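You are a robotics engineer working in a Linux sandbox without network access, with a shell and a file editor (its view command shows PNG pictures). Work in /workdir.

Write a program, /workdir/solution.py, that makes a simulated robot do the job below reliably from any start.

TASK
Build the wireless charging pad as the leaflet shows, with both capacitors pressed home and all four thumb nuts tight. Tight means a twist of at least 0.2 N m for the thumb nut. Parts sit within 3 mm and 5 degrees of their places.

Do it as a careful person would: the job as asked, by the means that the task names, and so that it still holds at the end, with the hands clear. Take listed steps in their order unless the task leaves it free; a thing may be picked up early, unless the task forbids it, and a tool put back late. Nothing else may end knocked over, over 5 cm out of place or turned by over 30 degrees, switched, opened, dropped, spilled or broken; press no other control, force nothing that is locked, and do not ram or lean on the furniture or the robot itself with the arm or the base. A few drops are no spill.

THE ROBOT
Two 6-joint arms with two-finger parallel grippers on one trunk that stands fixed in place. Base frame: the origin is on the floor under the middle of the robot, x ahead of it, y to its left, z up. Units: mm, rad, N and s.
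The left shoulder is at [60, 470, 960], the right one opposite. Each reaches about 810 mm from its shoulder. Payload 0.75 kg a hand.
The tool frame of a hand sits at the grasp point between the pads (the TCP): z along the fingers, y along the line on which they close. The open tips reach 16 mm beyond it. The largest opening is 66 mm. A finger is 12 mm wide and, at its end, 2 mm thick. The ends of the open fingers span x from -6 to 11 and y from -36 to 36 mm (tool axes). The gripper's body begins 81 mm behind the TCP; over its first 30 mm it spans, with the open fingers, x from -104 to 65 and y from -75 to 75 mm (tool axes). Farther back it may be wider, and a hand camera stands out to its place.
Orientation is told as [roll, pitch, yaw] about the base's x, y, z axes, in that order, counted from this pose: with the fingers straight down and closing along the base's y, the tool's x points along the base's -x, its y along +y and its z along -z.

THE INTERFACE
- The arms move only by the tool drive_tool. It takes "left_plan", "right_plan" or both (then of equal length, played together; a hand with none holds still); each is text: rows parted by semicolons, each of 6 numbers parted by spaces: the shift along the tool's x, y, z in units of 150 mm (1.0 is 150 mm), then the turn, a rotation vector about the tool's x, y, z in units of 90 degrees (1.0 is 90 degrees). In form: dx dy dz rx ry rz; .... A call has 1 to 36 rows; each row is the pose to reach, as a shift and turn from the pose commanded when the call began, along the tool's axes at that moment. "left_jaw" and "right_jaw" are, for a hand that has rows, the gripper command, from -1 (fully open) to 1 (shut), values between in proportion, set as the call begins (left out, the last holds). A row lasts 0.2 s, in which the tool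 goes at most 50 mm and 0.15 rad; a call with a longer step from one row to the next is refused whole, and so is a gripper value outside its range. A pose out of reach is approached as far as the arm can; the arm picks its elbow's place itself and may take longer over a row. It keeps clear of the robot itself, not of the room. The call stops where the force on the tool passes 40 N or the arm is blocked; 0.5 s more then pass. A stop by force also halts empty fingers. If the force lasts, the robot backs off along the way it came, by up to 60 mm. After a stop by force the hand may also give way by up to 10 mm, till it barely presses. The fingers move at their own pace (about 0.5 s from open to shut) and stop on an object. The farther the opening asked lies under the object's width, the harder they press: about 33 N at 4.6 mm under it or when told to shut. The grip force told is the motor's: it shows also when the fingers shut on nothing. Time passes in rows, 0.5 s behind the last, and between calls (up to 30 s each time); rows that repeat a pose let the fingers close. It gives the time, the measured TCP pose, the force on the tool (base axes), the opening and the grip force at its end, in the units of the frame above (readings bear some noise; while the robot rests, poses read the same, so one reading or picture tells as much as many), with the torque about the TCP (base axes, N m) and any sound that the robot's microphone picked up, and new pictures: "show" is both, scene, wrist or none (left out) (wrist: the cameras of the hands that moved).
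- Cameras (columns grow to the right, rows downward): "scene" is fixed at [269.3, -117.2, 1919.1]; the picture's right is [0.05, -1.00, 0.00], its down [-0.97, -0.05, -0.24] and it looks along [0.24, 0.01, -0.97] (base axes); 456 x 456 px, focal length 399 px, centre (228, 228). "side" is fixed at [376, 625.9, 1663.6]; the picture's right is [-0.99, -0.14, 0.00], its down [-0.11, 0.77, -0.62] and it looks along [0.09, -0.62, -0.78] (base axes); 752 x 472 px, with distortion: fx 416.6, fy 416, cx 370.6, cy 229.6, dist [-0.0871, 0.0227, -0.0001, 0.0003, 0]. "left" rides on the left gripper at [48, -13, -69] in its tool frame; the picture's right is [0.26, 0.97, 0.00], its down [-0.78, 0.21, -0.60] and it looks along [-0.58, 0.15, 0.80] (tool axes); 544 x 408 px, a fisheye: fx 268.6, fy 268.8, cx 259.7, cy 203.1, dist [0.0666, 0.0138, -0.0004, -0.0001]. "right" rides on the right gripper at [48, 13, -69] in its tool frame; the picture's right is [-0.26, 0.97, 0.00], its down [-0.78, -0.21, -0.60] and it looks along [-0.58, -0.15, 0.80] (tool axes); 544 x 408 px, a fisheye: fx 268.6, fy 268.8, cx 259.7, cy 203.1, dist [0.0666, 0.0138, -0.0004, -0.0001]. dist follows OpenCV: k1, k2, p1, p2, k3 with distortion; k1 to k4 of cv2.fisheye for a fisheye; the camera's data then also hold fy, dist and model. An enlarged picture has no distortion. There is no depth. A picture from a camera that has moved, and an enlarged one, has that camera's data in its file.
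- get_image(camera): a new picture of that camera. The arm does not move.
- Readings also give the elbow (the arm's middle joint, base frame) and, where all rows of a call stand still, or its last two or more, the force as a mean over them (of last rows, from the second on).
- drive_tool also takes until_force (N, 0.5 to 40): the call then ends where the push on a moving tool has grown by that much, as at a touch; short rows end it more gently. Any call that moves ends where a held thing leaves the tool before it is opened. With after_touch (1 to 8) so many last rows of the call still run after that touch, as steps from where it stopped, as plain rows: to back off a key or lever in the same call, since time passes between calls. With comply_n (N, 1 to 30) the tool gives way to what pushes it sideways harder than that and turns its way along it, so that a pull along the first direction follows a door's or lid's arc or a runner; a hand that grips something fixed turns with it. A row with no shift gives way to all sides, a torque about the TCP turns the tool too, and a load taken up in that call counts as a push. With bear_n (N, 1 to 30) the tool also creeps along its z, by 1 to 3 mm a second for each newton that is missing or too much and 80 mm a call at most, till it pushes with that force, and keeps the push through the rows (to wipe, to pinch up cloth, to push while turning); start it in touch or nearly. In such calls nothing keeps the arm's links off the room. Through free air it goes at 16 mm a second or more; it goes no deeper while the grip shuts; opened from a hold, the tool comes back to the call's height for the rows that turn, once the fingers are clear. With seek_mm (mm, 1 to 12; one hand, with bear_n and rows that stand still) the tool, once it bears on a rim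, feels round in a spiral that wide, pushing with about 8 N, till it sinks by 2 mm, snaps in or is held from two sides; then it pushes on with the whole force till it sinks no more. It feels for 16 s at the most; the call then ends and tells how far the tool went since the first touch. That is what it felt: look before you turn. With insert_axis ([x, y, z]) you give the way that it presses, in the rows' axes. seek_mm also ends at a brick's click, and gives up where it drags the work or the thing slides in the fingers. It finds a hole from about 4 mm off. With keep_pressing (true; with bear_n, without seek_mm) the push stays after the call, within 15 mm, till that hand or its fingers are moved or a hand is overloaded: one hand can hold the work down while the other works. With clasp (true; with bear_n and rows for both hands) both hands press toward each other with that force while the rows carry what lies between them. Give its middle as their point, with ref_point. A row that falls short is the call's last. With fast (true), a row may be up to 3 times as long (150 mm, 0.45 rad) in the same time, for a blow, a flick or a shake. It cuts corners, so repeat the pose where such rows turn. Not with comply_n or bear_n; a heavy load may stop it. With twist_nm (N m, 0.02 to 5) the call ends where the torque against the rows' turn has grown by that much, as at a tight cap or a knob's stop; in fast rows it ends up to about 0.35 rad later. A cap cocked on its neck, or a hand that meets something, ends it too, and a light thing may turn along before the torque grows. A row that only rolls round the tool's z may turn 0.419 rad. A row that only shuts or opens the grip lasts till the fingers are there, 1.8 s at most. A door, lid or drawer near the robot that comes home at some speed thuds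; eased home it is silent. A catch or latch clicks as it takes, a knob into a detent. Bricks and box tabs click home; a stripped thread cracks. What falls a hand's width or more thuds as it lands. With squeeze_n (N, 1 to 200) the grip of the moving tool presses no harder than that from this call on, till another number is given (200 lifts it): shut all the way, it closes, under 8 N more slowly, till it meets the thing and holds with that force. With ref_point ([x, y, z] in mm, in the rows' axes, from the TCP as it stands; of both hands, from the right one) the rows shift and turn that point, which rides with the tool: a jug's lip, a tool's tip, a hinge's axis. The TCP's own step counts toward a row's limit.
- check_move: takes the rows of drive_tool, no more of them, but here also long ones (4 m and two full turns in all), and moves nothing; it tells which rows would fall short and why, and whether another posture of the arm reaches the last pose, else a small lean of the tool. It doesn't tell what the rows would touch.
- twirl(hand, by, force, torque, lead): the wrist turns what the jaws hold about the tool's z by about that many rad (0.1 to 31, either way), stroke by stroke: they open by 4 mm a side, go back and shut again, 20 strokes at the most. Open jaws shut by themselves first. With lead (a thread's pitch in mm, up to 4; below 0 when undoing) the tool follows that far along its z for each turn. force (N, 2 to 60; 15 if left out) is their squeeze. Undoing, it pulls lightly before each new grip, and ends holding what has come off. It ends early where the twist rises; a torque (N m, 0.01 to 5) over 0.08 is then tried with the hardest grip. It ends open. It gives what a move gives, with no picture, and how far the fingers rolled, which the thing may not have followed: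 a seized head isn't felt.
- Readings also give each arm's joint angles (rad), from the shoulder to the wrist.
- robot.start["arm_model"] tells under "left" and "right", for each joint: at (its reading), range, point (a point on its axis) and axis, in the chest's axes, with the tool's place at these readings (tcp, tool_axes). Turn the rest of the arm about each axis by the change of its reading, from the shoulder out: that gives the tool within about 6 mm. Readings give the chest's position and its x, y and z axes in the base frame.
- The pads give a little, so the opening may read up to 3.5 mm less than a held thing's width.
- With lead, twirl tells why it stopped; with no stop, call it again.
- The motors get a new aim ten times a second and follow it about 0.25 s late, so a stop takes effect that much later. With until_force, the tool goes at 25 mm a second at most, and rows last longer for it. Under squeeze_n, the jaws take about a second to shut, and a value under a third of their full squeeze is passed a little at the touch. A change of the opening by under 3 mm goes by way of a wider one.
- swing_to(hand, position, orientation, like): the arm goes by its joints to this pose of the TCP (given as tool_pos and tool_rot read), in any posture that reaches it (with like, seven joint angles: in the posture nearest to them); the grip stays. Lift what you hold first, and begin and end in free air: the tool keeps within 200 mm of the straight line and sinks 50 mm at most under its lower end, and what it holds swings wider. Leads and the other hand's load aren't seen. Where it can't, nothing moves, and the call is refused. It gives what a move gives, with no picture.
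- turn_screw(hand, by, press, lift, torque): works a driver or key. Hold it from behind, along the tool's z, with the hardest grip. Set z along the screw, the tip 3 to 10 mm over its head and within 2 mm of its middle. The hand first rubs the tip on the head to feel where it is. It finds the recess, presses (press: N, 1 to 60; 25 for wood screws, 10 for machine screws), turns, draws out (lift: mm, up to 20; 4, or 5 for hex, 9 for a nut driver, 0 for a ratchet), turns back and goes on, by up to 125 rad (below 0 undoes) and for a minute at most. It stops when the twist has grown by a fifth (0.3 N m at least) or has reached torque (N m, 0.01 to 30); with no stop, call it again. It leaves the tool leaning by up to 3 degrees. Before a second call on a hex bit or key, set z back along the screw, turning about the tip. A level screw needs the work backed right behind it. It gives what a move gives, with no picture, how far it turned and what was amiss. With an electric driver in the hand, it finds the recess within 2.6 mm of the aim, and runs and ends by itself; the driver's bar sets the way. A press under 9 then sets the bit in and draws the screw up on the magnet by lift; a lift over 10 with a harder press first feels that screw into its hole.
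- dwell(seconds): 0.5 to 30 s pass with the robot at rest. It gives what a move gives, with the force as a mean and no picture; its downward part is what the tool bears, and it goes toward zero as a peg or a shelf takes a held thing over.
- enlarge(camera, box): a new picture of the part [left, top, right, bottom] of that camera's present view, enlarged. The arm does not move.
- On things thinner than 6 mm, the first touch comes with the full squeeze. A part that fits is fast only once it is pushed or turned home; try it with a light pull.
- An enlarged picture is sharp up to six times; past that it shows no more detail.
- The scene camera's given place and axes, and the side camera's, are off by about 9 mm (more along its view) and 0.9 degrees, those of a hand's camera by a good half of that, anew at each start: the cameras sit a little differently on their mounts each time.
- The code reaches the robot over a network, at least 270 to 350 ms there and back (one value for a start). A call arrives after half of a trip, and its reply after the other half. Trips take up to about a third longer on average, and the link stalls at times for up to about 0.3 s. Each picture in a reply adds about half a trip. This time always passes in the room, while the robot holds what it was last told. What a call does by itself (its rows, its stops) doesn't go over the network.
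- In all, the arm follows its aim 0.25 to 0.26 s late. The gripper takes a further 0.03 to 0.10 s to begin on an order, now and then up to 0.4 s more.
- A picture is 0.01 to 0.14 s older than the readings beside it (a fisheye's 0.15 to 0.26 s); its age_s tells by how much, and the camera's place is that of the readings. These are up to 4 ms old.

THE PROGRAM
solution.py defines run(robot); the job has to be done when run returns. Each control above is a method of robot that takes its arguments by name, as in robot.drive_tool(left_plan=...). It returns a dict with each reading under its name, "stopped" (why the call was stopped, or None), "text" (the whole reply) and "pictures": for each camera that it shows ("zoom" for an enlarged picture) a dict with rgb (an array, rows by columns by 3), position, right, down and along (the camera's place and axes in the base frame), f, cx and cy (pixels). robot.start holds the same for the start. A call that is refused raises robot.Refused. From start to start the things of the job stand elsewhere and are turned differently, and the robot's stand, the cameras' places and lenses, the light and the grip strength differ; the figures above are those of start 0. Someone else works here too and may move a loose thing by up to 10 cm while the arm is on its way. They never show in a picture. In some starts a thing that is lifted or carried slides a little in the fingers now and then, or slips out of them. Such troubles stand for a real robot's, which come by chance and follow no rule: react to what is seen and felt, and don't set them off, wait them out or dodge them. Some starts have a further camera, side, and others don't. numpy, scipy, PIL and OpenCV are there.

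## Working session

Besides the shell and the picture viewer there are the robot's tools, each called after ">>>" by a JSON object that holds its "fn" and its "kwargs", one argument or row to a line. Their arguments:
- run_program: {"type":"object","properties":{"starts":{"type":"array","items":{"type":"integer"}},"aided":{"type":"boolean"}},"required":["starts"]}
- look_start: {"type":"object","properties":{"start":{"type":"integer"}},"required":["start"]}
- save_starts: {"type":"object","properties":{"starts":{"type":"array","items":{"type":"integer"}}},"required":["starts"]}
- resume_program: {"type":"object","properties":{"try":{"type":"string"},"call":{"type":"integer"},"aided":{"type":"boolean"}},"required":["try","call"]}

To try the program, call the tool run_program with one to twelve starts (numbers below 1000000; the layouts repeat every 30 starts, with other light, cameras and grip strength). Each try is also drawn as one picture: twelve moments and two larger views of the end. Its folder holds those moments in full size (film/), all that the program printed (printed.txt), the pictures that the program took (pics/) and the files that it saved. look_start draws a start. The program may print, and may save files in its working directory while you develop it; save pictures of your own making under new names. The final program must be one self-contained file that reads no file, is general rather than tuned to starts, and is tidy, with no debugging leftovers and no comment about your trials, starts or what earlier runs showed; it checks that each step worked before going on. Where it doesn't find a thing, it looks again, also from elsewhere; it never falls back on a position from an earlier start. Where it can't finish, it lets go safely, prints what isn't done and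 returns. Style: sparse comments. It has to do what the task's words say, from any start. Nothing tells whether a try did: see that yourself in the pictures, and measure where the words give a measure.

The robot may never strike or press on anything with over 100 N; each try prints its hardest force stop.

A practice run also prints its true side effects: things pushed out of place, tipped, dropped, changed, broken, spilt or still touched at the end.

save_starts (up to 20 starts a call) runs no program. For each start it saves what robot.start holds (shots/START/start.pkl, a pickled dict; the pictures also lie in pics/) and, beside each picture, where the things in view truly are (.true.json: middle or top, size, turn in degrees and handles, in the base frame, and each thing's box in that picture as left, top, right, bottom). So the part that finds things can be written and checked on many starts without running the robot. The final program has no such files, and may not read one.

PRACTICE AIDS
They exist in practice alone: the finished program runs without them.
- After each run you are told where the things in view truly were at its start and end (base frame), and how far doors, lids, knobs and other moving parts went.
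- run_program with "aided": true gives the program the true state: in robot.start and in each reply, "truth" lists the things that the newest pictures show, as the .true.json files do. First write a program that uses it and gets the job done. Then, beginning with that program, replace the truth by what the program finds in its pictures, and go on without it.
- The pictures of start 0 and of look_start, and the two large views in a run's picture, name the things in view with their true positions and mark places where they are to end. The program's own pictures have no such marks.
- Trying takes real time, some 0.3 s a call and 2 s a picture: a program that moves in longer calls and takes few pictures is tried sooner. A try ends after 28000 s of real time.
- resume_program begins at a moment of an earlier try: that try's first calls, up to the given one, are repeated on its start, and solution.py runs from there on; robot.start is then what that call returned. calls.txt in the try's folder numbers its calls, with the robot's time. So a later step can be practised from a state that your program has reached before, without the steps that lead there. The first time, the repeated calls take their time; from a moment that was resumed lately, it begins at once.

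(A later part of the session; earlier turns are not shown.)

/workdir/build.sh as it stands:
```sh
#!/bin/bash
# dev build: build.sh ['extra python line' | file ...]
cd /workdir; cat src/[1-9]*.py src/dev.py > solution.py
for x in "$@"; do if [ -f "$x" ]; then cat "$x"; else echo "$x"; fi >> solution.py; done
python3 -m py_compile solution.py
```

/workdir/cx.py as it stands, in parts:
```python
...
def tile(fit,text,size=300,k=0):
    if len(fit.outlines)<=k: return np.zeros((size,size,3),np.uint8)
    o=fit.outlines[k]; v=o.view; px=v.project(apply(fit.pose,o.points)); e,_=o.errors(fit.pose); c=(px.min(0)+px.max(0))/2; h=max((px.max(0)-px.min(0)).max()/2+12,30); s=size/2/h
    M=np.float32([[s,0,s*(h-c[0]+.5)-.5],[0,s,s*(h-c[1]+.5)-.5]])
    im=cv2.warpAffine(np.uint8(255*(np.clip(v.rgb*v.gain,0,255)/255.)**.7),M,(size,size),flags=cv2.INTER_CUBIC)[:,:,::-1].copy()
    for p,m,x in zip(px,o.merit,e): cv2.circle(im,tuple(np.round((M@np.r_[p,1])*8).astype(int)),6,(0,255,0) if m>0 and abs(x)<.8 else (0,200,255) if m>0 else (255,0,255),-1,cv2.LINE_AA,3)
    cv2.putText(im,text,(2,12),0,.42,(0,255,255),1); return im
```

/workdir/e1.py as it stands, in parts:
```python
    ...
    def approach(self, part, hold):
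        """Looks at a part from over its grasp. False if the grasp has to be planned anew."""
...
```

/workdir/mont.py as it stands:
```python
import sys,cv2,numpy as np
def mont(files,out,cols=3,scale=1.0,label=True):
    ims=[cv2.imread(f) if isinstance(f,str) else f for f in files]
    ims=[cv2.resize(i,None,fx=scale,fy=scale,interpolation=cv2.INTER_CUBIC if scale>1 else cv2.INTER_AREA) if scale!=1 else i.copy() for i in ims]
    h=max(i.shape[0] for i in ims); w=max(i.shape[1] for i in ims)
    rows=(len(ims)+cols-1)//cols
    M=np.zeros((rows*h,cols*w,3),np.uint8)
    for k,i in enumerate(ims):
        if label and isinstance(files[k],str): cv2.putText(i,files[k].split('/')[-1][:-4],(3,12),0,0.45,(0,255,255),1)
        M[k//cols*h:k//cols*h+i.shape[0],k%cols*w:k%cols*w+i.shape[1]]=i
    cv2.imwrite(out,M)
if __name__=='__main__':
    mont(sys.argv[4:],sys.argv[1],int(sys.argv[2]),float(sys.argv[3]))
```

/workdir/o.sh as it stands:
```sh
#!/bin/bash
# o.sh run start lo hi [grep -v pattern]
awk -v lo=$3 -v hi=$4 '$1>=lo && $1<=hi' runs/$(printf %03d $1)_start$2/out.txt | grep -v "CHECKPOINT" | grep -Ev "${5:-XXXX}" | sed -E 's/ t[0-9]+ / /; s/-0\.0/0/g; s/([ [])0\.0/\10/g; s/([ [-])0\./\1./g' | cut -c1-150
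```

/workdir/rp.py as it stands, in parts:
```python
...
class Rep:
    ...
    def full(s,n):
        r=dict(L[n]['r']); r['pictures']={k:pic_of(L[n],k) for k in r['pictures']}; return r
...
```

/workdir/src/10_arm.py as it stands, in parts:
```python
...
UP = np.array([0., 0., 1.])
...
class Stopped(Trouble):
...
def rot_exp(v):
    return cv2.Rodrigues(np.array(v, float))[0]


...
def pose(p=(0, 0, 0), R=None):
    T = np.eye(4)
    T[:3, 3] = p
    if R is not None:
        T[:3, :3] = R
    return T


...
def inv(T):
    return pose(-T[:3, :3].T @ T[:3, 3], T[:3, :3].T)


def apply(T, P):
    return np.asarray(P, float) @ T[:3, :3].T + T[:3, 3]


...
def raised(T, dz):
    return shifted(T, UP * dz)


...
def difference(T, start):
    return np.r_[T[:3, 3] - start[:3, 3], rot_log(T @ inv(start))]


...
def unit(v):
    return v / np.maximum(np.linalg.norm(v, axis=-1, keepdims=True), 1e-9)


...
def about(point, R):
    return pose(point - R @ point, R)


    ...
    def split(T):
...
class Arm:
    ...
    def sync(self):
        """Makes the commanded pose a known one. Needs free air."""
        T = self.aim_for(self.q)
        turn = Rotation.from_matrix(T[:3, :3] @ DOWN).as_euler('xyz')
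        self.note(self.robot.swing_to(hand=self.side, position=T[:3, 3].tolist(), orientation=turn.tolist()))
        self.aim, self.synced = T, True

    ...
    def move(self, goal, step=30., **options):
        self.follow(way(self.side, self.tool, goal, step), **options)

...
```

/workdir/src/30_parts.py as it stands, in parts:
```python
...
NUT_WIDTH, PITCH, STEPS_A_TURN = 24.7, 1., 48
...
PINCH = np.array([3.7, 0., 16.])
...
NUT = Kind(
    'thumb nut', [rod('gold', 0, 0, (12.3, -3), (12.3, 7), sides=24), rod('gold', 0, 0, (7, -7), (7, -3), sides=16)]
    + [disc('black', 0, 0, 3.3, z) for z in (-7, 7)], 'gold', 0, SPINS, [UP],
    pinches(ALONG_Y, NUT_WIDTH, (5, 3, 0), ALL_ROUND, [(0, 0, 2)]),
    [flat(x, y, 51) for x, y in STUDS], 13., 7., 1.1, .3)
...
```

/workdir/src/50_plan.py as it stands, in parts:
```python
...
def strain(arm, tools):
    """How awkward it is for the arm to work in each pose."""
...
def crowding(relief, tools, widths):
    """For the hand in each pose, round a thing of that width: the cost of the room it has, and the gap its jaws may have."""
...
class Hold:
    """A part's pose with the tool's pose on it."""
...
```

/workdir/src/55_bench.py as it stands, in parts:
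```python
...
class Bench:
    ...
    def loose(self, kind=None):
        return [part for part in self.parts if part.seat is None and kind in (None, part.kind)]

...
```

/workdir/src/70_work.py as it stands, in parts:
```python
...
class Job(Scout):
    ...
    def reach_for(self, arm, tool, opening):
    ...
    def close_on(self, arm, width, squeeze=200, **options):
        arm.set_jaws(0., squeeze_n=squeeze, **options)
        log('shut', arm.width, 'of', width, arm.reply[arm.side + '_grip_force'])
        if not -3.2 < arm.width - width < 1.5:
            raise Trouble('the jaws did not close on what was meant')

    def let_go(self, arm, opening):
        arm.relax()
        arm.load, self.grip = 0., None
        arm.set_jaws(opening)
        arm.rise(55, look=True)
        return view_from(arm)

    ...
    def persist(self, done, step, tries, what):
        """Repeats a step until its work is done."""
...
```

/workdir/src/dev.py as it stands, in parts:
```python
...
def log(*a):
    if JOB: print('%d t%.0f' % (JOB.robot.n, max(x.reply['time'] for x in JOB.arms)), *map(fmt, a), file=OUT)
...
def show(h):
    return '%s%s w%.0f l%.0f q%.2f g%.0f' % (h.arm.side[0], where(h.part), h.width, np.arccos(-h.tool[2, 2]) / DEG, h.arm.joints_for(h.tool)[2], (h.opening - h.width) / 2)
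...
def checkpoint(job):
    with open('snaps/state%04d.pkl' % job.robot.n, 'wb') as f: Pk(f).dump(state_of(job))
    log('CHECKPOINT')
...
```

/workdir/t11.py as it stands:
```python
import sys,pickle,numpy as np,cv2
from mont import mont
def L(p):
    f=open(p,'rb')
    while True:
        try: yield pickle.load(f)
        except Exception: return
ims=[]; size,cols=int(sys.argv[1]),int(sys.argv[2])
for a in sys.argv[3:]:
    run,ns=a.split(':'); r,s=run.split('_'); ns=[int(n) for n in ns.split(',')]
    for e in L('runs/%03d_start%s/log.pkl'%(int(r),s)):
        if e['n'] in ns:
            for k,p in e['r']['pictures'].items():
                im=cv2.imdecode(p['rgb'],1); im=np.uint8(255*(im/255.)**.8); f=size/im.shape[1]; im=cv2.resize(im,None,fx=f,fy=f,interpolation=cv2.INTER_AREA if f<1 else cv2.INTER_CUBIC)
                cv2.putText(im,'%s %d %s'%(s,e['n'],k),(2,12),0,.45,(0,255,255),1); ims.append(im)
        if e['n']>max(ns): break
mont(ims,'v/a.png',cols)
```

View /workdir/v/a.png

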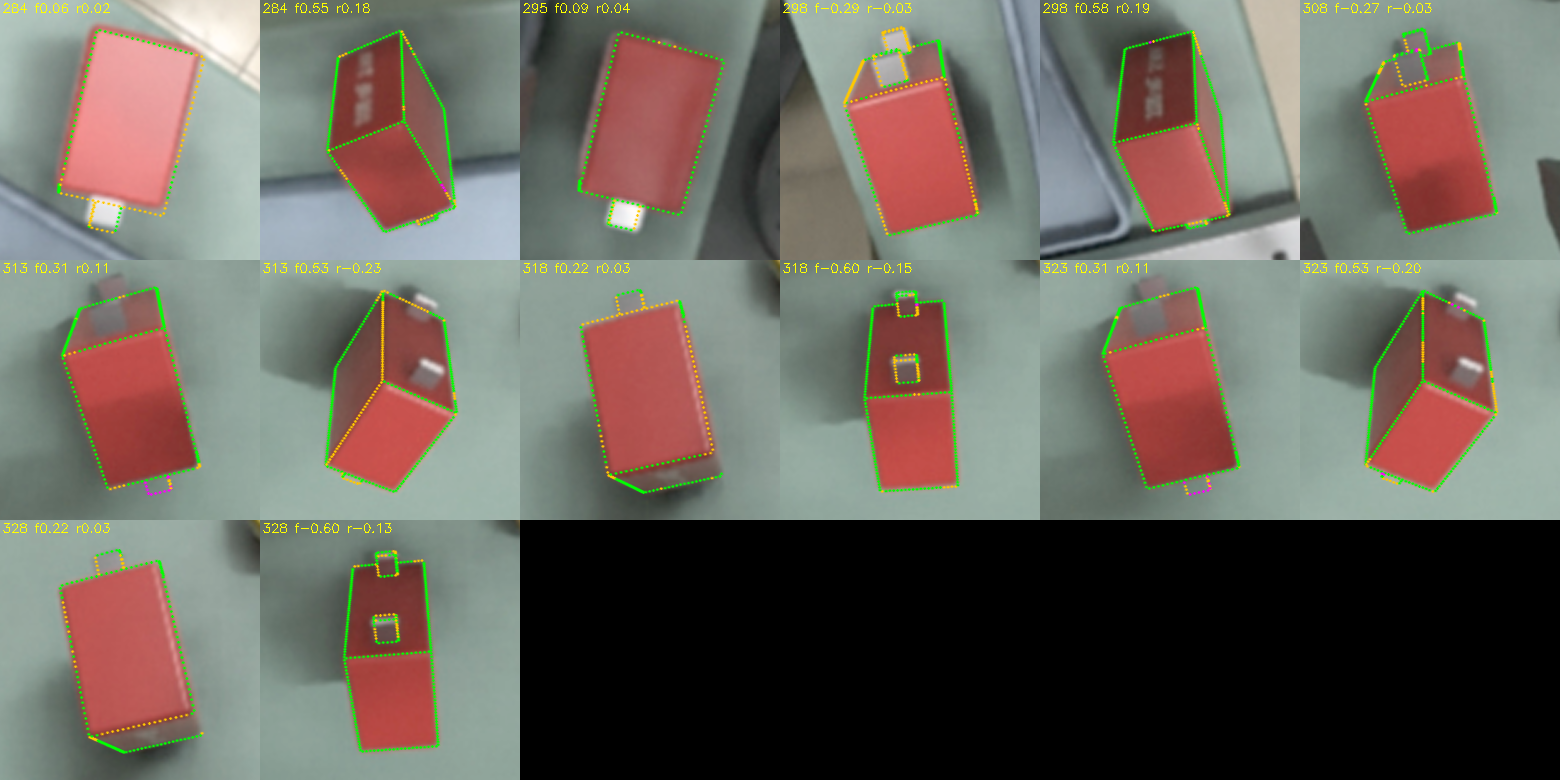

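```bash
cd /workdir && sed -n '/^class View/,/^class Outline/p' src/20_sight.py; sed -n '/^class Outline/,$p' src/20_sight.py; cat src/35_relief.py
```

```text
class View:
    """A picture, the camera's pose, and the shapes (with their poses) that may hide things in it."""

    def __init__(self, picture, camera, others=(), gain=(1., 1., 1.)):
        self.rgb = cv2.GaussianBlur(np.ascontiguousarray(picture['rgb'], np.uint8), (0, 0), .6)
        self.camera, self.others, self.gain = camera, list(others), np.float32(gain)
        self.focal = np.array([picture['f'], picture.get('fy', picture['f'])], float)
        self.centre = np.array([picture['cx'], picture['cy']], float)
        self.fisheye = picture.get('model') == 'fisheye'
        self.dist = np.r_[np.array(picture['dist'] if self.fisheye else [0.])[::-1], 1.]
        self.size, self.veiled = np.array(self.rgb.shape[1::-1]), False

    def among(self, shapes):
        view = copy.copy(self)
        view.others = self.others + list(shapes)
        return view

    @property
    def eye(self):
        return self.camera[:3, 3]

    def project(self, points):
        P = (points - self.eye) @ self.camera[:3, :3]
        r = np.hypot(P[..., 0], P[..., 1]) + 1e-9
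        angle = np.minimum(np.arctan2(r, P[..., 2]), 1.5)
        out = angle * np.polyval(self.dist, angle ** 2) if self.fisheye else np.tan(angle)
        return P[..., :2] * (out / r)[..., None] * self.focal + self.centre

    def rays(self, pixels):
        p = (np.asarray(pixels, float) - self.centre) / self.focal
        r = np.hypot(p[..., 0], p[..., 1]) + 1e-9
        angles = np.linspace(0, 1.5, 400)
        angle = np.interp(r, angles * np.polyval(self.dist, angles ** 2), angles) if self.fisheye else np.arctan(r)
        return np.concatenate([p * (np.sin(angle) / r)[..., None], np.cos(angle)[..., None]], -1) @ self.camera[:3, :3].T

    def inside(self, pixels, margin=3):
        return ((pixels > margin) & (pixels < self.size - 1 - margin)).all(-1) & (np.linalg.norm((pixels - self.centre) / self.focal, axis=-1) < 1.12)

    def sample(self, pixels):
        return cv2.remap(self.rgb, pixels.astype(np.float32), None, cv2.INTER_LINEAR, borderMode=cv2.BORDER_REPLICATE) * self.gain

    def colours(self, points, slack=6.):
        """The colours at a grid of points, and which of these are in the picture with nothing known before them."""
        pixels = self.project(points)
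        low, high = (np.clip(v(pixels, (0, 1)), 0, self.size) for v in (np.min, np.max))
        step = 4. if (high - low).max() > 200 else 2.
        coarse = np.dstack(np.meshgrid(*(np.arange(a - step, b + 2 * step, step) for a, b in zip(low, high))))
        depth = np.minimum(self.cast(self.rays(coarse).reshape(-1, 3), self.others)[2], 9999).reshape(coarse.shape[:2])
        depth = cv2.remap(cv2.erode(np.float32(depth), np.ones((3, 3))), np.float32((pixels - low) / step + 1), None, cv2.INTER_NEAREST)
        return self.sample(pixels), self.inside(pixels) & (depth > np.linalg.norm(points - self.eye, axis=-1) - slack)

    def cast(self, rays, shapes):
        """For each ray: which of the shapes it meets first, the solid, the distance, its look and how far that faces up."""
        n = len(rays)
        which, solid, depth = np.full(n, -1), np.full(n, -1), np.full(n, np.inf)
        look, facing = np.full(n, LOOK_INDEX['ground']), np.ones(n)
        middle = unit(rays.sum(0))
        cone = np.arccos(min((rays @ middle).min(initial=1), 1))
        for k, (shape, T) in enumerate(shapes):
            to = T[:3, 3] - self.eye
            if norm(to) > shape.radius and np.arccos(min(unit(to) @ middle, 1)) > cone + np.arcsin(shape.radius / norm(to)):
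                continue
            for index, some, normals in shape.hit(apply(inv(T), self.eye), rays @ T[:3, :3], depth):
                which[some], solid[some], look[some], facing[some] = k, index, shape.looks[index], normals @ T[2, :3]
        return which, solid, depth, look, facing


class Outline:
class Outline:
    """The edges of a shape that a view should show, and the change of colour across each. Doubtful ones, between
    things of like colour, may go from light to dark either way; in the hand's shade any sharp step will do."""

    def __init__(self, view, shape, T, limit=700, doubtful=False):
        self.view, self.shape = view, shape
        self.shaded = view.veiled or doubtful and norm(T[:3, 3] - view.eye) < 200
        sight = unit(shape.points - apply(inv(T), view.eye))
        front = np.einsum('nfk,nk->nf', shape.faces, sight) < 0
        crease = front.all(1) & ((shape.faces[:, 0] * shape.faces[:, 1]).sum(1) < .8)
        across = np.cross(shape.tangents, sight)
        some = np.flatnonzero((crease | (front[:, 0] != front[:, 1])) & (np.linalg.norm(across, axis=1) > .15))
        some = some[view.inside(view.project(apply(T, shape.points[some])))]
        points, across = apply(T, shape.points[some]), unit(across[some]) @ T[:3, :3].T
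        distance = np.linalg.norm(points - view.eye, axis=1)
        offsets = np.array([-1, 1, -3, 3])[:, None, None] * across * (distance[:, None] * .8 / view.focal[0])
        rays = unit(points + offsets - view.eye).reshape(-1, 3)
        which, solid, depth, look, facing = (v.reshape(4, -1) for v in view.cast(rays, [(shape, T)] + view.others))
        seen = ((which[:2] == 0) & (solid[:2] == shape.owner[some])).any(0) & (depth[:2] > distance * .93).all(0)
        seen &= ~((which > 0) & (depth < distance * .97)).any(0)
        change = LOOK_TONE[look[1]] - LOOK_TONE[look[0]]
        change[:, 0] += .35 * (np.maximum(facing[1], 0) - np.maximum(facing[0], 0))
        spread = np.where(look[0] == look[1], .22, np.hypot(LOOK_SPREAD[look[0]], LOOK_SPREAD[look[1]]))
        spread = np.c_[spread, np.full((len(some), 2), .09)]
        sure = np.linalg.norm(change / spread, axis=1) > 1.2
        plain = np.where(look[0] == look[1], sure & (LOOK_TONE[look[0], 0] > 4.3), sure | doubtful)
        keep = np.flatnonzero(seen & (plain | self.shaded) & (spread[:, 0] < 9))
        keep = keep[np.unique(np.linspace(0, len(keep) - 1, min(len(keep), limit)).astype(int))] if len(keep) else keep
        self.index, self.change, self.spread, self.sure = some[keep], change[keep], spread[keep], sure[keep]
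        self.points, self.across = shape.points[self.index], across[keep] @ T[:3, :3]
        self.tangents, self.distance = shape.tangents[self.index], distance[keep]

    def __len__(self):
        return len(self.index)

    def agreement(self, before, after):
        found, wanted = tone(after) - tone(before), self.change / self.spread
        size = np.linalg.norm(wanted, axis=1) + 1e-6
        match = (found / self.spread * wanted).sum(-1) / size
        sure = np.clip(match / (.5 * size), 0, 1) * (match / (np.linalg.norm(found / self.spread, axis=-1) + 1e-6)) ** 2
        if self.shaded:
            step = np.linalg.norm(after - before, axis=-1) / (6 + .07 * (after + before).mean(-1))
            return np.minimum(step, 1) * (.6 + .4 * sure * self.sure)
        if self.sure.all():
            return sure
        off_colour = ((found - self.change)[..., 1:] ** 2).sum(-1)
        return np.where(self.sure, sure, .7 * np.minimum(np.abs(found[..., 0]) / .15, 1) * np.exp(-off_colour / .012))

    def scores(self, poses, width=2.):
        """A quick, rough measure of how well each of many poses suits the picture."""
        view, poses = self.view, np.array(poses)
        span = self.across * (self.distance * width / view.focal[0])[:, None]
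        colours = []
        for side in (-1, 1):
            points = (self.points + side * span) @ poses[:, :3, :3].transpose(0, 2, 1) + poses[:, None, :3, 3]
            colours.append(view.sample(view.project(points)))
        return self.agreement(*colours).mean(1)

    def search(self, T, reach):
        """Looks across each edge for the step in colour that suits it best."""
        view, points = self.view, apply(T, self.points)
        pixels = view.project(points)
        along = unit(view.project(points + .1 * self.tangents @ T[:3, :3].T) - pixels)
        normal = along[:, ::-1] * (1, -1)
        normal *= np.sign(((view.project(points + .1 * self.across @ T[:3, :3].T) - pixels) * normal).sum(1))[:, None]
        steps = np.arange(-np.ceil(reach) - 2.5, np.ceil(reach) + 2.6, .5)
        line = pixels[:, None] + steps[:, None] * normal[:, None]
        colour = np.mean([view.sample(line + k * along[:, None]) for k in steps_to(1 + self.shaded, 1)], 0)
        slope = np.linalg.norm(colour[:, 2:] - colour[:, :-2], axis=2)
        before, here, after = slope[:, 2:-4], slope[:, 3:-3], slope[:, 4:-2]
        merit = self.agreement(colour[:, 1:-7].transpose(1, 0, 2), colour[:, 7:-1].transpose(1, 0, 2)).T
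        merit *= (here >= before) & (here > after) & (here > 3 - self.shaded)
        if self.shaded:
            merit *= here > 1.5 * ndimage.minimum_filter1d(slope, 13, mode='nearest')[:, 3:-3]
        best = (merit * (1 + .2 * here / (here.max(1, keepdims=True) + 1)) / (1 + (steps[4:-4] / reach) ** 2)).argmax(1)
        pick = np.arange(len(best)), best
        fine = .25 * (after - before)[pick] / np.maximum((2 * here - before - after)[pick], 1e-6)
        self.normal, self.merit = normal, np.where(merit[pick] > .2, merit[pick], 0)
        self.found = pixels + normal * (steps[4:-4][best] + np.clip(fine, -.25, .25))[:, None]

    def errors(self, T):
        """Each edge's distance from what was found, and its slope by a shift and a turn of the shape."""
        points = apply(T, self.points)
        pixels = self.view.project(points + .05 * np.vstack([np.zeros(3), np.eye(3)])[:, None])
        slope = ((pixels[1:] - pixels[0]) * self.normal).sum(2).T / .05
        return ((self.found - pixels[0]) * self.normal).sum(1), np.c_[slope, np.cross(points - T[:3, 3], slope)]


def grid(*axes):
    return np.array(list(itertools.product(*axes)), float)


def steps_to(limit, step):
    return np.arange(-(limit // step), limit // step + 1) * step


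def belief(*spreads):
    """The weight of a guess at a pose that is good to the given shifts and turns."""
    return np.diag(1 / np.array(spreads, float) ** 2)


class Fit:
    """A shape's pose that suits the edges in some views; support is the share of them that was found."""

    def __init__(self, views, shape, guess, prior, reach=8., start=None, doubtful=False):
        T = guess if start is None else start
        self.pose, self.support, self.count, self.weight, self.outlines = T, 0., 0, prior, []
        for reaches in ([reach, reach * .7, reach * .45], [3., 2., 2.]):
            outlines = [o for o in (Outline(view, shape, T, doubtful=doubtful) for view in views) if len(o)]
            if sum(map(len, outlines)) < 8:
                return
            for width in np.maximum(reaches, 2.):
                for outline in outlines:
                    outline.search(T, width)
                merit = np.concatenate([o.merit for o in outlines])
                for _ in range(3):
                    error, slope = (np.concatenate(v) for v in zip(*(o.errors(T) for o in outlines)))
                    trust = merit / (1 + (error / (.3 * width)) ** 2) ** 2
                    trust /= (1 + len(error) / 100) * (width / 4) ** 2
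                    weight = slope.T @ (slope * trust[:, None]) + prior
                    T = nudged(T, np.linalg.solve(weight, slope.T @ (trust * error) - prior @ difference(T, guess)))
        self.pose, self.weight, self.outlines, self.count = T, weight, outlines, len(error)
        self.support = float(np.mean((merit > 0) * np.exp(-(error / 1.2) ** 2)))


# ---------------------------------------------------------------- heights

def round_kernel(radius):
    return np.uint8(np.hypot(*np.meshgrid(*[steps_to(radius, 1)] * 2)) <= radius + .3)


class Relief:
    """The height of everything on the bench, on a grid of 1 mm."""

    def __init__(self, centre):
        self.centre, self.origin = np.round(centre[:2]), np.array([150, np.round(centre[1]) - 720])
        self.height = np.full((int(centre[0]) + 250, 1440), BENCH - 100, np.float32)
        self.grown = {}

    def plus(self, shapes):
        relief = copy.copy(self)
        relief.height, relief.grown = self.height.copy(), {}
        for shape, T in shapes:
            for (_, rings), (normals, offsets) in zip(shape.solids, shape.planes):
                cells = self.cells(apply(T, rings).reshape(-1, 3))
                (i0, j0), (i1, j1) = np.min(cells, 1), np.max(cells, 1) + 1
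                x, y = np.arange(i0, i1)[:, None] + self.origin[0] - T[0, 3], np.arange(j0, j1) + self.origin[1] - T[1, 3]
                top, bottom = np.inf, -np.inf
                for (a, b, c), offset in zip(normals @ T[:3, :3].T, offsets):
                    z = (offset + .3 * np.hypot(a, b) - a * x - b * y) / (c if abs(c) > 1e-4 else 1e-4) + T[2, 3]
                    top, bottom = (np.minimum(top, z), bottom) if c > -1e-4 else (top, np.maximum(bottom, z))
                window = relief.height[i0:i1, j0:j1]
                window[:] = np.where(top > np.maximum(bottom, window), top, window)
        return relief

    def cells(self, points):
        return tuple(np.clip((points[..., k] - self.origin[k] + .5).astype(np.int32), 0, self.height.shape[k] - 1) for k in (0, 1))

    def under(self, points, margin=0):
        """The greatest height within the margin of each point."""
        if margin not in self.grown:
            self.grown[margin] = cv2.dilate(self.height, round_kernel(margin)) if margin else self.height
        return self.grown[margin][self.cells(points)]

    def floor(self, points):
        """The height with all that is thin left out."""
        if 'floor' not in self.grown:
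            self.grown['floor'] = np.maximum(cv2.morphologyEx(self.height, cv2.MORPH_OPEN, np.ones((27, 27))), BENCH)
        return self.grown['floor'][self.cells(points)]

    def room(self, points):
        """How far the surface stays level round each point."""
        if 'room' not in self.grown:
            level = (cv2.morphologyEx(self.height, cv2.MORPH_GRADIENT, np.ones((3, 3))) < .3) & (self.height > BENCH - 1)
            self.grown['room'] = cv2.distanceTransform(np.uint8(level), cv2.DIST_L2, 5)
        return self.grown['room'][self.cells(points)]

    def clearance(self, poses, cloud, margin):
        """For each pose of a cloud of points: how far it could sink."""
        out = np.zeros(len(poses))
        for k in range(0, len(poses), 400):
            some = np.float32(poses[k:k + 400])
            points = np.float32(cloud) @ some[:, :3, :3].transpose(0, 2, 1) + some[:, None, :3, 3]
            out[k:k + 400] = (points[..., 2] - self.under(points, margin)).min(1)
        return out
```

```bash
cd /workdir && cat > t12.py <<'E'
import cv2,glob
from mont import mont
ims=[]
for r in ['023_start6','024_start42','023_start13']:
    for f in sorted(glob.glob(f'runs/{r}/snaps/0032_found_*.jpg'),key=lambda f:int(f.split('_')[-1][:-4]))[4:8]:
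        im=cv2.resize(cv2.imread(f),(300,300),interpolation=cv2.INTER_CUBIC); cv2.putText(im,r,(2,12),0,.42,(0,255,255),1); ims.append(im)
mont(ims,'v/a.png',4)
E
python3 t12.py; grep -hE "carry thumb" runs/023_start6/out.txt runs/024_start42/out.txt | cut -c1-120
```

```text
32 t122 carry thumb nut r(397,-38,747 t0) w25 l7 q1.02 g9 -> r(401,-142,747 t0) w25 l8 q1.47 g9 stop
369 t1089 carry thumb nut r(479,-148,752 t5) w25 l5 q1.13 g9 -> r(343,-19,802 t0) w25 l0 q0.96 g9 seat
437 t1274 carry thumb nut r(461,-209,752 t0) w25 l22 q1.64 g9 -> r(482,-6,802 t0) w25 l23 q0.87 g9 seat
530 t1562 carry thumb nut r(385,-348,747 t0) w25 l30 q1.46 g9 -> r(333,126,802 t0) w25 l30 q0.88 g9 seat
588 t1748 carry thumb nut l(366,-161,747 t0) w25 l38 q0.62 g5 -> l(472,143,802 t0) w25 l38 q0.95 g9 seat
```

View /workdir/v/a.png

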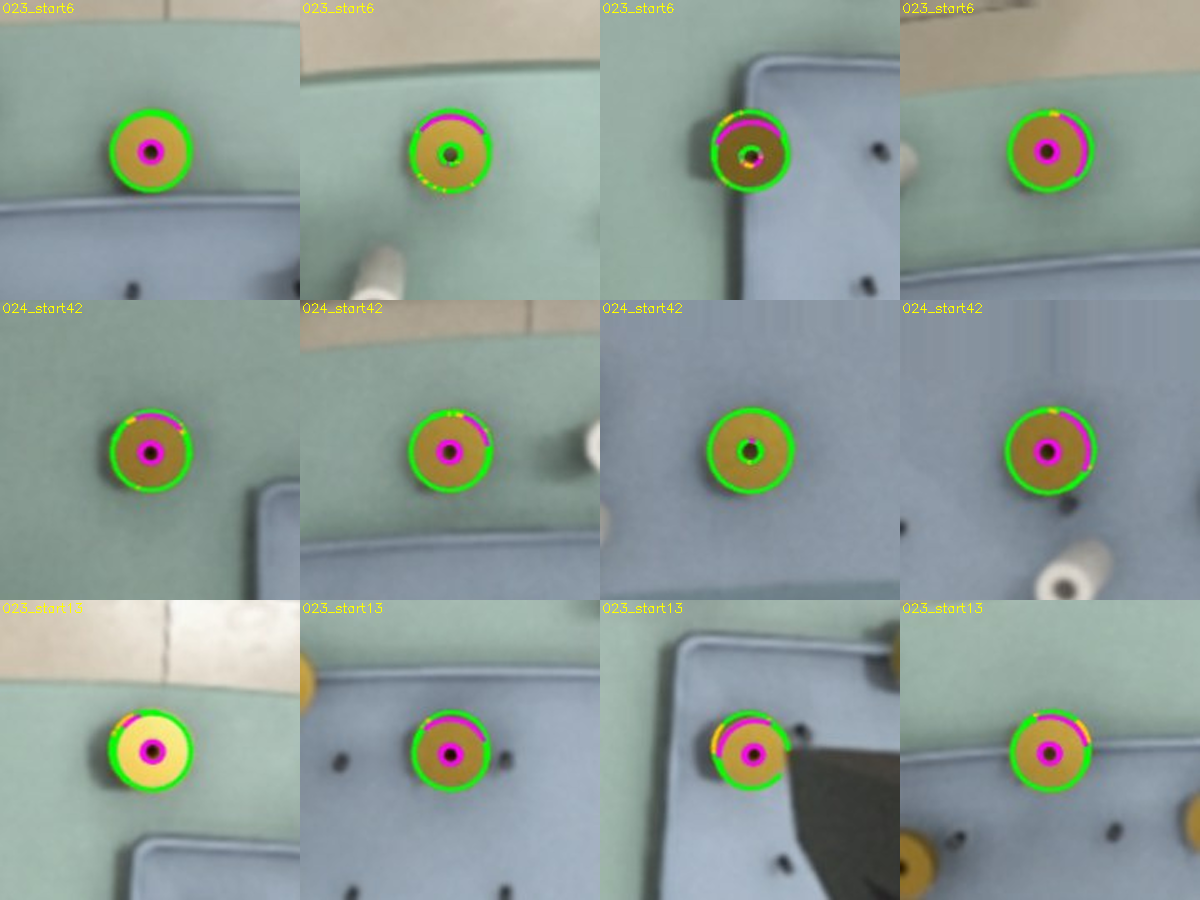

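```bash
cd /workdir && cat > x14.py <<'E'
def build(self):
    bench = self.bench; no = int(os.getcwd().split('start')[-1])
    self.persist(lambda: all(arm.synced for arm in self.arms), lambda: [arm.sync() for arm in self.arms], 3, 'x')
    self.persist(lambda: bench.fixtures, self.get_bearings, 4, 'y')
    part = max(bench.loose(NUT), key=lambda p: p.pose[2, 3] + 100 * (not p.flat)); part.flat = False
    order, across = {13: ('rock twist', 1), 43: ('rock twist', 0), 73: ('twist rock', 1), 6: ('rock twist', 1), 36: ('rock twist', 0), 66: ('none twist rock', 0)}[no]
    rim = np.array([0, 1., 0]) if no % 30 == 13 else np.array([1., 0, 0]); checkpoint(self)
    arm = self.arms[1]; best = None
    for k in range(3):
        relief = bench.relief(part); tools = (part.pose @ NUT.turns[:, None] @ NUT.grasps[None]).reshape(-1, 4, 4); tools = tools[tools[:, 2, 2] < -.85]
        costs = strain(arm, tools) + np.tile(NUT.costs, 24)[(part.pose @ NUT.turns[:, None] @ NUT.grasps[None]).reshape(-1, 4, 4)[:, 2, 2] < -.85] + 8 * np.abs(np.abs(tools[:, :3, 1] @ rim) - (not across))
        room, gaps = crowding(relief, tools, np.full(len(tools), NUT_WIDTH)); i = (costs + room).argmin()
        hold = Hold(arm, part.pose, tools[i], NUT_WIDTH, gaps[i]); log('hold', show(hold), (costs + room)[i], tools[i][:3, 1], inv(part.pose) @ apply(tools[i], PINCH)[[0, 1, 2, 2]] * 0)
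        if self.approach(part, hold): break
    self.reach_for(arm, hold.tool, hold.opening); self.close_on(arm, hold.width, look=True); T = arm.tool; foot = apply(hold.part, (0, 0, -7))
    F = lambda: (np.array(arm.reply['right_wrist_force']), np.array(arm.reply['right_moment']) * 10, 'w', arm.width)
    for method in order.split():
        for size in (1, 1.7):
            axis = unit(np.cross(T[:3, 1], UP)) if method == 'rock' else UP
            for a in (1, -1, 0) if method != 'none' else ():
                goal = raised(about(foot, rot_exp(axis * a * size * (.22 if method == 'rock' else .45))) @ T, 4)
                arm.move(goal, 8., look=True); log(method, size, a, difference(arm.tool, goal) * K, *F())
            arm.move(raised(T, 20), 8., look=True); log('lifted', difference(arm.tool, T) * K, *F())
            arm.move(raised(T, 2), 8.)
    arm.move(raised(T, 1), 8.); self.let_go(arm, hold.opening)
Job.build = build
E
./build.sh x14.py
```

```text
(no output)
```

>>> {"fn": "run_program", "kwargs": {
  "starts": [13,43,73,6,36,66],
  "aided": true
}}

```text
start 13: the program ran to its end; ended at 171 s after 44 calls; force stops 0; side effects: none; picture: runs/025_start13/film.png
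truly, at the start (base frame, mm): pad base middle [587.0, 30.0, 774.0], turned -88.0 degrees; ferrite bar middle [474.0, 485.0, 746.0], turned -59.0 degrees; ferrite bar middle [638.0, 511.0, 746.0], turned 74.0 degrees; ferrite bar middle [500.0, 229.0, 751.0], turned -167.0 degrees; ferrite bar middle [417.0, 94.0, 746.0], turned -20.0 degrees; ferrite bar middle [413.0, 37.0, 746.0], turned 41.0 degrees; ferrite bar middle [417.0, 376.0, 746.0], turned -86.0 degrees; copper coil middle [631.0, 260.0, 757.0], turned -90.0 degrees; clear cover middle [641.0, -225.0, 770.0], turned -90.0 degrees; spacer middle [400.0, -148.0, 760.0], turned 157.0 degrees; spacer middle [660.0, -431.0, 760.0], turned -6.0 degrees; spacer middle [444.0, -43.0, 760.0], turned -51.0 degrees; spacer middle [572.0, -103.0, 765.0], turned 26.0 degrees; film capacitor middle [569.0, 431.0, 764.0], turned 115.0 degrees; film capacitor middle [723.0, 384.0, 758.0], turned -95.0 degrees; thumb nut middle [458.0, -215.0, 752.0], turned 128.0 degrees
truly, at the end (base frame, mm): pad base middle [587.0, 30.0, 774.0], turned -88.0 degrees; ferrite bar middle [474.0, 485.0, 746.0], turned -59.0 degrees; ferrite bar middle [638.0, 511.0, 746.0], turned 74.0 degrees; ferrite bar middle [500.0, 229.0, 751.0], turned -167.0 degrees; ferrite bar middle [417.0, 94.0, 746.0], turned -20.0 degrees; ferrite bar middle [413.0, 37.0, 746.0], turned 41.0 degrees; ferrite bar middle [417.0, 376.0, 746.0], turned -86.0 degrees; copper coil middle [631.0, 260.0, 757.0], turned -90.0 degrees; clear cover middle [638.0, -224.0, 770.0], turned -90.0 degrees; spacer middle [400.0, -148.0, 760.0], turned 157.0 degrees; spacer middle [660.0, -431.0, 760.0], turned -6.0 degrees; spacer middle [444.0, -43.0, 760.0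], turned -51.0 degrees; spacer middle [569.0, -102.0, 765.0], turned 26.0 degrees; film capacitor middle [569.0, 431.0, 764.0], turned 115.0 degrees; film capacitor middle [723.0, 384.0, 758.0], turned -95.0 degrees; thumb nut middle [455.0, -213.0, 752.0], turned 128.0 degrees
Not done: stopped in row 8 (right hand): the held thing left the tool; the commanded pose is now the measured one.

start 43: the program ran to its end; ended at 164 s after 43 calls; force stops 0; side effects: none; picture: runs/025_start43/film.png
truly, at the start (base frame, mm): pad base middle [587.0, 30.0, 774.0], turned -88.0 degrees; ferrite bar middle [474.0, 485.0, 746.0], turned -59.0 degrees; ferrite bar middle [638.0, 511.0, 746.0], turned 74.0 degrees; ferrite bar middle [500.0, 229.0, 751.0], turned -167.0 degrees; ferrite bar middle [417.0, 94.0, 746.0], turned -20.0 degrees; ferrite bar middle [413.0, 37.0, 746.0], turned 41.0 degrees; ferrite bar middle [417.0, 376.0, 746.0], turned -86.0 degrees; copper coil middle [631.0, 260.0, 757.0], turned -90.0 degrees; clear cover middle [641.0, -225.0, 770.0], turned -90.0 degrees; spacer middle [400.0, -148.0, 760.0], turned 157.0 degrees; spacer middle [660.0, -431.0, 760.0], turned -6.0 degrees; spacer middle [444.0, -43.0, 760.0], turned -51.0 degrees; spacer middle [572.0, -103.0, 765.0], turned 26.0 degrees; film capacitor middle [569.0, 431.0, 764.0], turned 115.0 degrees; film capacitor middle [723.0, 384.0, 758.0], turned -95.0 degrees; thumb nut middle [458.0, -215.0, 752.0], turned 128.0 degrees
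truly, at the end (base frame, mm): pad base middle [587.0, 30.0, 774.0], turned -88.0 degrees; ferrite bar middle [474.0, 485.0, 746.0], turned -59.0 degrees; ferrite bar middle [638.0, 511.0, 746.0], turned 74.0 degrees; ferrite bar middle [500.0, 229.0, 751.0], turned -167.0 degrees; ferrite bar middle [417.0, 94.0, 746.0], turned -20.0 degrees; ferrite bar middle [413.0, 37.0, 746.0], turned 41.0 degrees; ferrite bar middle [417.0, 376.0, 746.0], turned -86.0 degrees; copper coil middle [631.0, 260.0, 757.0], turned -90.0 degrees; clear cover middle [639.0, -226.0, 770.0], turned -90.0 degrees; spacer middle [400.0, -148.0, 760.0], turned 157.0 degrees; spacer middle [660.0, -431.0, 760.0], turned -6.0 degrees; spacer middle [444.0, -43.0, 760.0], turned -51.0 degrees; spacer middle [570.0, -104.0, 765.0], turned 27.0 degrees; film capacitor middle [569.0, 431.0, 764.0], turned 115.0 degrees; film capacitor middle [723.0, 384.0, 758.0], turned -95.0 degrees; thumb nut middle [456.0, -217.0, 752.0], turned 128.0 degrees
Not done: stopped in row 1 (right hand): the held thing left the tool; the commanded pose is now the measured one.

start 73: the program ran to its end; ended at 175 s after 45 calls; force stops 0; side effects: none; picture: runs/025_start73/film.png
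truly, at the start (base frame, mm): pad base middle [587.0, 30.0, 774.0], turned -88.0 degrees; ferrite bar middle [474.0, 485.0, 746.0], turned -59.0 degrees; ferrite bar middle [638.0, 511.0, 746.0], turned 74.0 degrees; ferrite bar middle [500.0, 229.0, 751.0], turned -167.0 degrees; ferrite bar middle [417.0, 94.0, 746.0], turned -20.0 degrees; ferrite bar middle [413.0, 37.0, 746.0], turned 41.0 degrees; ferrite bar middle [417.0, 376.0, 746.0], turned -86.0 degrees; copper coil middle [631.0, 260.0, 757.0], turned -90.0 degrees; clear cover middle [641.0, -225.0, 770.0], turned -90.0 degrees; spacer middle [400.0, -148.0, 760.0], turned 157.0 degrees; spacer middle [660.0, -431.0, 760.0], turned -6.0 degrees; spacer middle [444.0, -43.0, 760.0], turned -51.0 degrees; spacer middle [572.0, -103.0, 765.0], turned 26.0 degrees; film capacitor middle [569.0, 431.0, 764.0], turned 115.0 degrees; film capacitor middle [723.0, 384.0, 758.0], turned -95.0 degrees; thumb nut middle [458.0, -215.0, 752.0], turned 128.0 degrees
truly, at the end (base frame, mm): pad base middle [587.0, 30.0, 774.0], turned -88.0 degrees; ferrite bar middle [474.0, 485.0, 746.0], turned -59.0 degrees; ferrite bar middle [638.0, 511.0, 746.0], turned 74.0 degrees; ferrite bar middle [500.0, 229.0, 751.0], turned -167.0 degrees; ferrite bar middle [417.0, 94.0, 746.0], turned -20.0 degrees; ferrite bar middle [413.0, 37.0, 746.0], turned 41.0 degrees; ferrite bar middle [417.0, 376.0, 746.0], turned -86.0 degrees; copper coil middle [631.0, 260.0, 757.0], turned -90.0 degrees; clear cover middle [642.0, -229.0, 770.0], turned -87.0 degrees; spacer middle [400.0, -148.0, 760.0], turned 157.0 degrees; spacer middle [660.0, -431.0, 760.0], turned -6.0 degrees; spacer middle [444.0, -43.0, 760.0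], turned -51.0 degrees; spacer middle [567.0, -111.0, 765.0], turned 30.0 degrees; film capacitor middle [569.0, 431.0, 764.0], turned 115.0 degrees; film capacitor middle [723.0, 384.0, 758.0], turned -95.0 degrees; thumb nut middle [459.0, -230.0, 752.0], turned 132.0 degrees
Not done: stopped in row 6 (right hand): the held thing left the tool; the commanded pose is now the measured one.

start 6: the program ran to its end; ended at 170 s after 44 calls; force stops 0; side effects: none; picture: runs/025_start6/film.png
truly, at the start (base frame, mm): pad base middle [600.0, 40.0, 774.0], turned -90.0 degrees; ferrite bar middle [753.0, 482.0, 746.0], turned 117.0 degrees; ferrite bar middle [764.0, 341.0, 746.0], turned -76.0 degrees; ferrite bar middle [402.0, 300.0, 746.0], turned -53.0 degrees; ferrite bar middle [468.0, 210.0, 751.0], turned -90.0 degrees; ferrite bar middle [448.0, 498.0, 746.0], turned -11.0 degrees; ferrite bar middle [447.0, 93.0, 746.0], turned -124.0 degrees; copper coil middle [631.0, 260.0, 757.0], turned -90.0 degrees; clear cover middle [648.0, -235.0, 770.0], turned -88.0 degrees; spacer middle [403.0, -333.0, 760.0], turned -108.0 degrees; spacer middle [446.0, -63.0, 760.0], turned 36.0 degrees; spacer middle [426.0, 33.0, 760.0], turned -165.0 degrees; spacer middle [462.0, -144.0, 765.0], turned 74.0 degrees; film capacitor middle [390.0, 452.0, 750.0], turned 74.0 degrees; film capacitor middle [500.0, 413.0, 763.0], turned -18.0 degrees; thumb nut middle [404.0, -37.0, 747.0], turned 93.0 degrees
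truly, at the end (base frame, mm): pad base middle [600.0, 40.0, 774.0], turned -90.0 degrees; ferrite bar middle [753.0, 482.0, 746.0], turned 117.0 degrees; ferrite bar middle [764.0, 341.0, 746.0], turned -76.0 degrees; ferrite bar middle [402.0, 300.0, 746.0], turned -53.0 degrees; ferrite bar middle [468.0, 210.0, 751.0], turned -90.0 degrees; ferrite bar middle [448.0, 498.0, 746.0], turned -11.0 degrees; ferrite bar middle [447.0, 93.0, 746.0], turned -124.0 degrees; copper coil middle [631.0, 260.0, 757.0], turned -90.0 degrees; clear cover middle [647.0, -234.0, 770.0], turned -89.0 degrees; spacer middle [403.0, -333.0, 760.0], turned -108.0 degrees; spacer middle [446.0, -63.0, 760.0], turned 36.0 degrees; spacer middle [426.0, 33.0, 760.0], turned -165.0 degrees; spacer middle [460.0, -142.0, 765.0], turned 75.0 degrees; film capacitor middle [390.0, 452.0, 750.0], turned 74.0 degrees; film capacitor middle [500.0, 413.0, 763.0], turned -18.0 degrees; thumb nut middle [404.0, -37.0, 747.0], turned 93.0 degrees
Not done: stopped in row 8 (right hand): the held thing left the tool; the commanded pose is now the measured one.

start 36: the program ran to its end; ended at 163 s after 40 calls; force stops 0; side effects: none; picture: runs/025_start36/film.png
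truly, at the start (base frame, mm): pad base middle [600.0, 40.0, 774.0], turned -90.0 degrees; ferrite bar middle [753.0, 482.0, 746.0], turned 117.0 degrees; ferrite bar middle [764.0, 341.0, 746.0], turned -76.0 degrees; ferrite bar middle [402.0, 300.0, 746.0], turned -53.0 degrees; ferrite bar middle [468.0, 210.0, 751.0], turned -90.0 degrees; ferrite bar middle [448.0, 498.0, 746.0], turned -11.0 degrees; ferrite bar middle [447.0, 93.0, 746.0], turned -124.0 degrees; copper coil middle [631.0, 260.0, 757.0], turned -90.0 degrees; clear cover middle [648.0, -235.0, 770.0], turned -88.0 degrees; spacer middle [403.0, -333.0, 760.0], turned -108.0 degrees; spacer middle [446.0, -63.0, 760.0], turned 36.0 degrees; spacer middle [426.0, 33.0, 760.0], turned -165.0 degrees; spacer middle [462.0, -144.0, 765.0], turned 74.0 degrees; film capacitor middle [390.0, 452.0, 750.0], turned 74.0 degrees; film capacitor middle [500.0, 413.0, 763.0], turned -18.0 degrees; thumb nut middle [404.0, -37.0, 747.0], turned 93.0 degrees
truly, at the end (base frame, mm): pad base middle [600.0, 40.0, 774.0], turned -90.0 degrees; ferrite bar middle [753.0, 482.0, 746.0], turned 117.0 degrees; ferrite bar middle [764.0, 341.0, 746.0], turned -76.0 degrees; ferrite bar middle [402.0, 300.0, 746.0], turned -53.0 degrees; ferrite bar middle [468.0, 210.0, 751.0], turned -90.0 degrees; ferrite bar middle [448.0, 498.0, 746.0], turned -11.0 degrees; ferrite bar middle [447.0, 93.0, 746.0], turned -124.0 degrees; copper coil middle [631.0, 260.0, 757.0], turned -90.0 degrees; clear cover middle [657.0, -232.0, 770.0], turned -88.0 degrees; spacer middle [403.0, -333.0, 760.0], turned -108.0 degrees; spacer middle [446.0, -63.0, 760.0], turned 36.0 degrees; spacer middle [426.0, 33.0, 760.0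], turned -165.0 degrees; spacer middle [469.0, -144.0, 765.0], turned 75.0 degrees; film capacitor middle [390.0, 452.0, 750.0], turned 74.0 degrees; film capacitor middle [500.0, 413.0, 763.0], turned -18.0 degrees; thumb nut middle [404.0, -37.0, 747.0], turned 93.0 degrees
Not done: stopped in row 8 (right hand): the held thing left the tool; the commanded pose is now the measured one.

start 66: the program ran to its end; ended at 185 s after 48 calls; force stops 0; side effects: none; picture: runs/025_start66/film.png
truly, at the start (base frame, mm): pad base middle [600.0, 40.0, 774.0], turned -90.0 degrees; ferrite bar middle [753.0, 482.0, 746.0], turned 117.0 degrees; ferrite bar middle [764.0, 341.0, 746.0], turned -76.0 degrees; ferrite bar middle [402.0, 300.0, 746.0], turned -53.0 degrees; ferrite bar middle [468.0, 210.0, 751.0], turned -90.0 degrees; ferrite bar middle [448.0, 498.0, 746.0], turned -11.0 degrees; ferrite bar middle [447.0, 93.0, 746.0], turned -124.0 degrees; copper coil middle [631.0, 260.0, 757.0], turned -90.0 degrees; clear cover middle [648.0, -235.0, 770.0], turned -88.0 degrees; spacer middle [403.0, -333.0, 760.0], turned -108.0 degrees; spacer middle [446.0, -63.0, 760.0], turned 36.0 degrees; spacer middle [426.0, 33.0, 760.0], turned -165.0 degrees; spacer middle [462.0, -144.0, 765.0], turned 74.0 degrees; film capacitor middle [390.0, 452.0, 750.0], turned 74.0 degrees; film capacitor middle [500.0, 413.0, 763.0], turned -18.0 degrees; thumb nut middle [404.0, -37.0, 747.0], turned 93.0 degrees
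truly, at the end (base frame, mm): pad base middle [600.0, 40.0, 774.0], turned -90.0 degrees; ferrite bar middle [753.0, 482.0, 746.0], turned 117.0 degrees; ferrite bar middle [764.0, 341.0, 746.0], turned -76.0 degrees; ferrite bar middle [402.0, 300.0, 746.0], turned -53.0 degrees; ferrite bar middle [468.0, 210.0, 751.0], turned -90.0 degrees; ferrite bar middle [448.0, 498.0, 746.0], turned -11.0 degrees; ferrite bar middle [447.0, 93.0, 746.0], turned -124.0 degrees; copper coil middle [631.0, 260.0, 757.0], turned -90.0 degrees; clear cover middle [643.0, -245.0, 770.0], turned -87.0 degrees; spacer middle [403.0, -333.0, 760.0], turned -108.0 degrees; spacer middle [446.0, -63.0, 760.0], turned 36.0 degrees; spacer middle [426.0, 33.0, 760.0], turned -165.0 degrees; spacer middle [455.0, -157.0, 765.0], turned 76.0 degrees; film capacitor middle [390.0, 452.0, 750.0], turned 74.0 degrees; film capacitor middle [500.0, 413.0, 763.0], turned -18.0 degrees; thumb nut middle [404.0, -37.0, 747.0], turned 93.0 degrees
Not done: stopped in row 4 (right hand): the held thing left the tool; the commanded pose is now the measured one.
```

```bash
cd /workdir; for s in 13 43 73 6 36 66; do echo == $s; ./o.sh 25 $s 33 60 'home|refit|END'; done; python3 t11.py 266 6 25_13:37,38,39,40,41,42,43 25_43:37,38,39,40,41,42 25_73:38,39,40,41,42,43,44 25_6:38,39,40,41,42,43 25_36:37,38,39 25_66:38,40,42,43,44,45,46,47
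```

```text
== 13
36 reached [-.5 -.9 .8 -.1 -.1 -.4]
37 shut 23.90 of 24.70 33.10
38 rock 1 1 [-1.1 0 -3.2 -.3 -.1 .3] [-7.6 -2.1 -.7] [-1.2 -4.9 -.9] w 24.70
39 rock 1 -1 [1.5 -.6 .1 .1 0 -.6] [7.3 3.8 -4.9] [-.1 4.4 -.9] w 24.30
40 rock 1 0 [-1.9 -.1 -1.0 -.3 .3 .3] [-6.7 -2.3 2.1] [-.3 -2.7 .1] w 23.90
41 lifted [-1.8 -.1 16.2 -.3 .5 .2] [1.6 1.4 -9.5] [.2 -1.6 .5] w 23.90
== 43
36 reached [.3 -.9 .4 -.2 -.3 -.1]
37 shut 23.90 of 24.70 33.20
38 rock 1 1 [0 .5 -1.8 -.1 .4 .2] [4.8 3.4 -5.7] [-.9 .3 -.2] w 24.70
39 rock 1 -1 [.5 -2.4 -.7 -.3 .3 -.3] [-6.6 -6.6 2.0] [.8 .4 .6] w 24.20
40 rock 1 0 [1.0 1.1 .6 0 -.5 0] [6.2 3.9 -4.3] [-.5 -.2 -.3] w 23.70
41 lifted [-.7 .1 14.8 -.4 .3 .1] [1.6 .8 -9.4] [.6 -1.7 .1] w 23.70
== 73
36 reached [-.4 -.9 -.3 -.1 .1 -.4]
37 shut 23.80 of 24.70 28.20
38 twist 1 1 [-.4 -1.7 -1.7 -.3 .4 -1.0] [-.4 -.8 -6.9] [.3 .5 -3.6] w 23.80
39 twist 1 -1 [-1.9 .7 -1.7 -.1 .1 .8] [3.3 3.4 -3.0] [-.4 -.8 3.2] w 24.20
40 twist 1 0 [-1.0 1.0 -1.4 0 .4 -.3] [-5.6 -1.2 2.1] [-.7 -.8 -2.1] w 23.80
41 lifted [-1.9 -.1 15.7 -.2 .6 0] [4.2 3.7 -10.0] [.9 .4 -.8] w 23.80
43 twist 1.70 1 [-2.6 0 -1.5 -.2 .7 -.3] [-8.0 -5.0 2.4] [.7 0 -2.8] w 22.70
== 6
36 reached [-1.1 -.3 .7 0 -.1 -.2]
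37 shut 23.90 of 24.70 32.30
38 rock 1 1 [-.4 .7 -1.8 -.1 -.1 .6] [7.0 2.2 -4.7] [-4.6 .5 .5] w 24.80
39 rock 1 -1 [-.9 -2.3 -.5 .4 .4 -1.0] [-6.5 -3.4 1.4] [5.1 .6 -1.0] w 24.20
40 rock 1 0 [-.2 -.6 -.1 -.4 0 .1] [5.9 .8 -3.4] [-2.8 .5 -.4] w 23.90
41 lifted [-1.9 -.3 14.7 -.2 .7 0] [-.3 .8 -8.8] [-1.4 -.6 -.7] w 23.90
== 36
36 reached [-.1 -.4 -.3 -.1 .3 -.1]
37 shut 23.80 of 24.70 27.00
38 rock 1 1 [.4 -.8 -1.6 0 0 -.2] [-7.2 -1.0 -.2] [1.6 -1.6 0] w 23.60
== 66
34 hold r(462,-376,753 t8) w25 l10 q1.48 g9 1.73 [-1.0 -.1 .1] [0 0 0 0]
38 reached [-.5 -.1 .3 .1 0 .1]
39 shut 24.20 of 24.70 33.00
40 lifted [-3.0 -.4 13.9 -.2 1.1 0] [-.3 0 -9.5] [-.5 .1 1.0] w 24.00
42 lifted [-.2 1.4 16.3 0 .3 .1] [5.2 -.1 -8.6] [-.7 1.5 1.4] w 24.00
44 twist 1 1 [-.1 -1.2 -2.3 0 .1 -.9] [6.9 1.8 -4.6] [-.6 .9 -3.5] w 23.80
45 twist 1 -1 [-1.2 4.4 -1.3 0 .4 1.1] [-4.8 1.3 .6] [.9 1.4 4.6] w 23.40
46 twist 1 0 [-.6 3.9 -.7 .2 -.1 .4] [6.4 2.4 -4.5] [.1 .8 -.3] w 21.00
```

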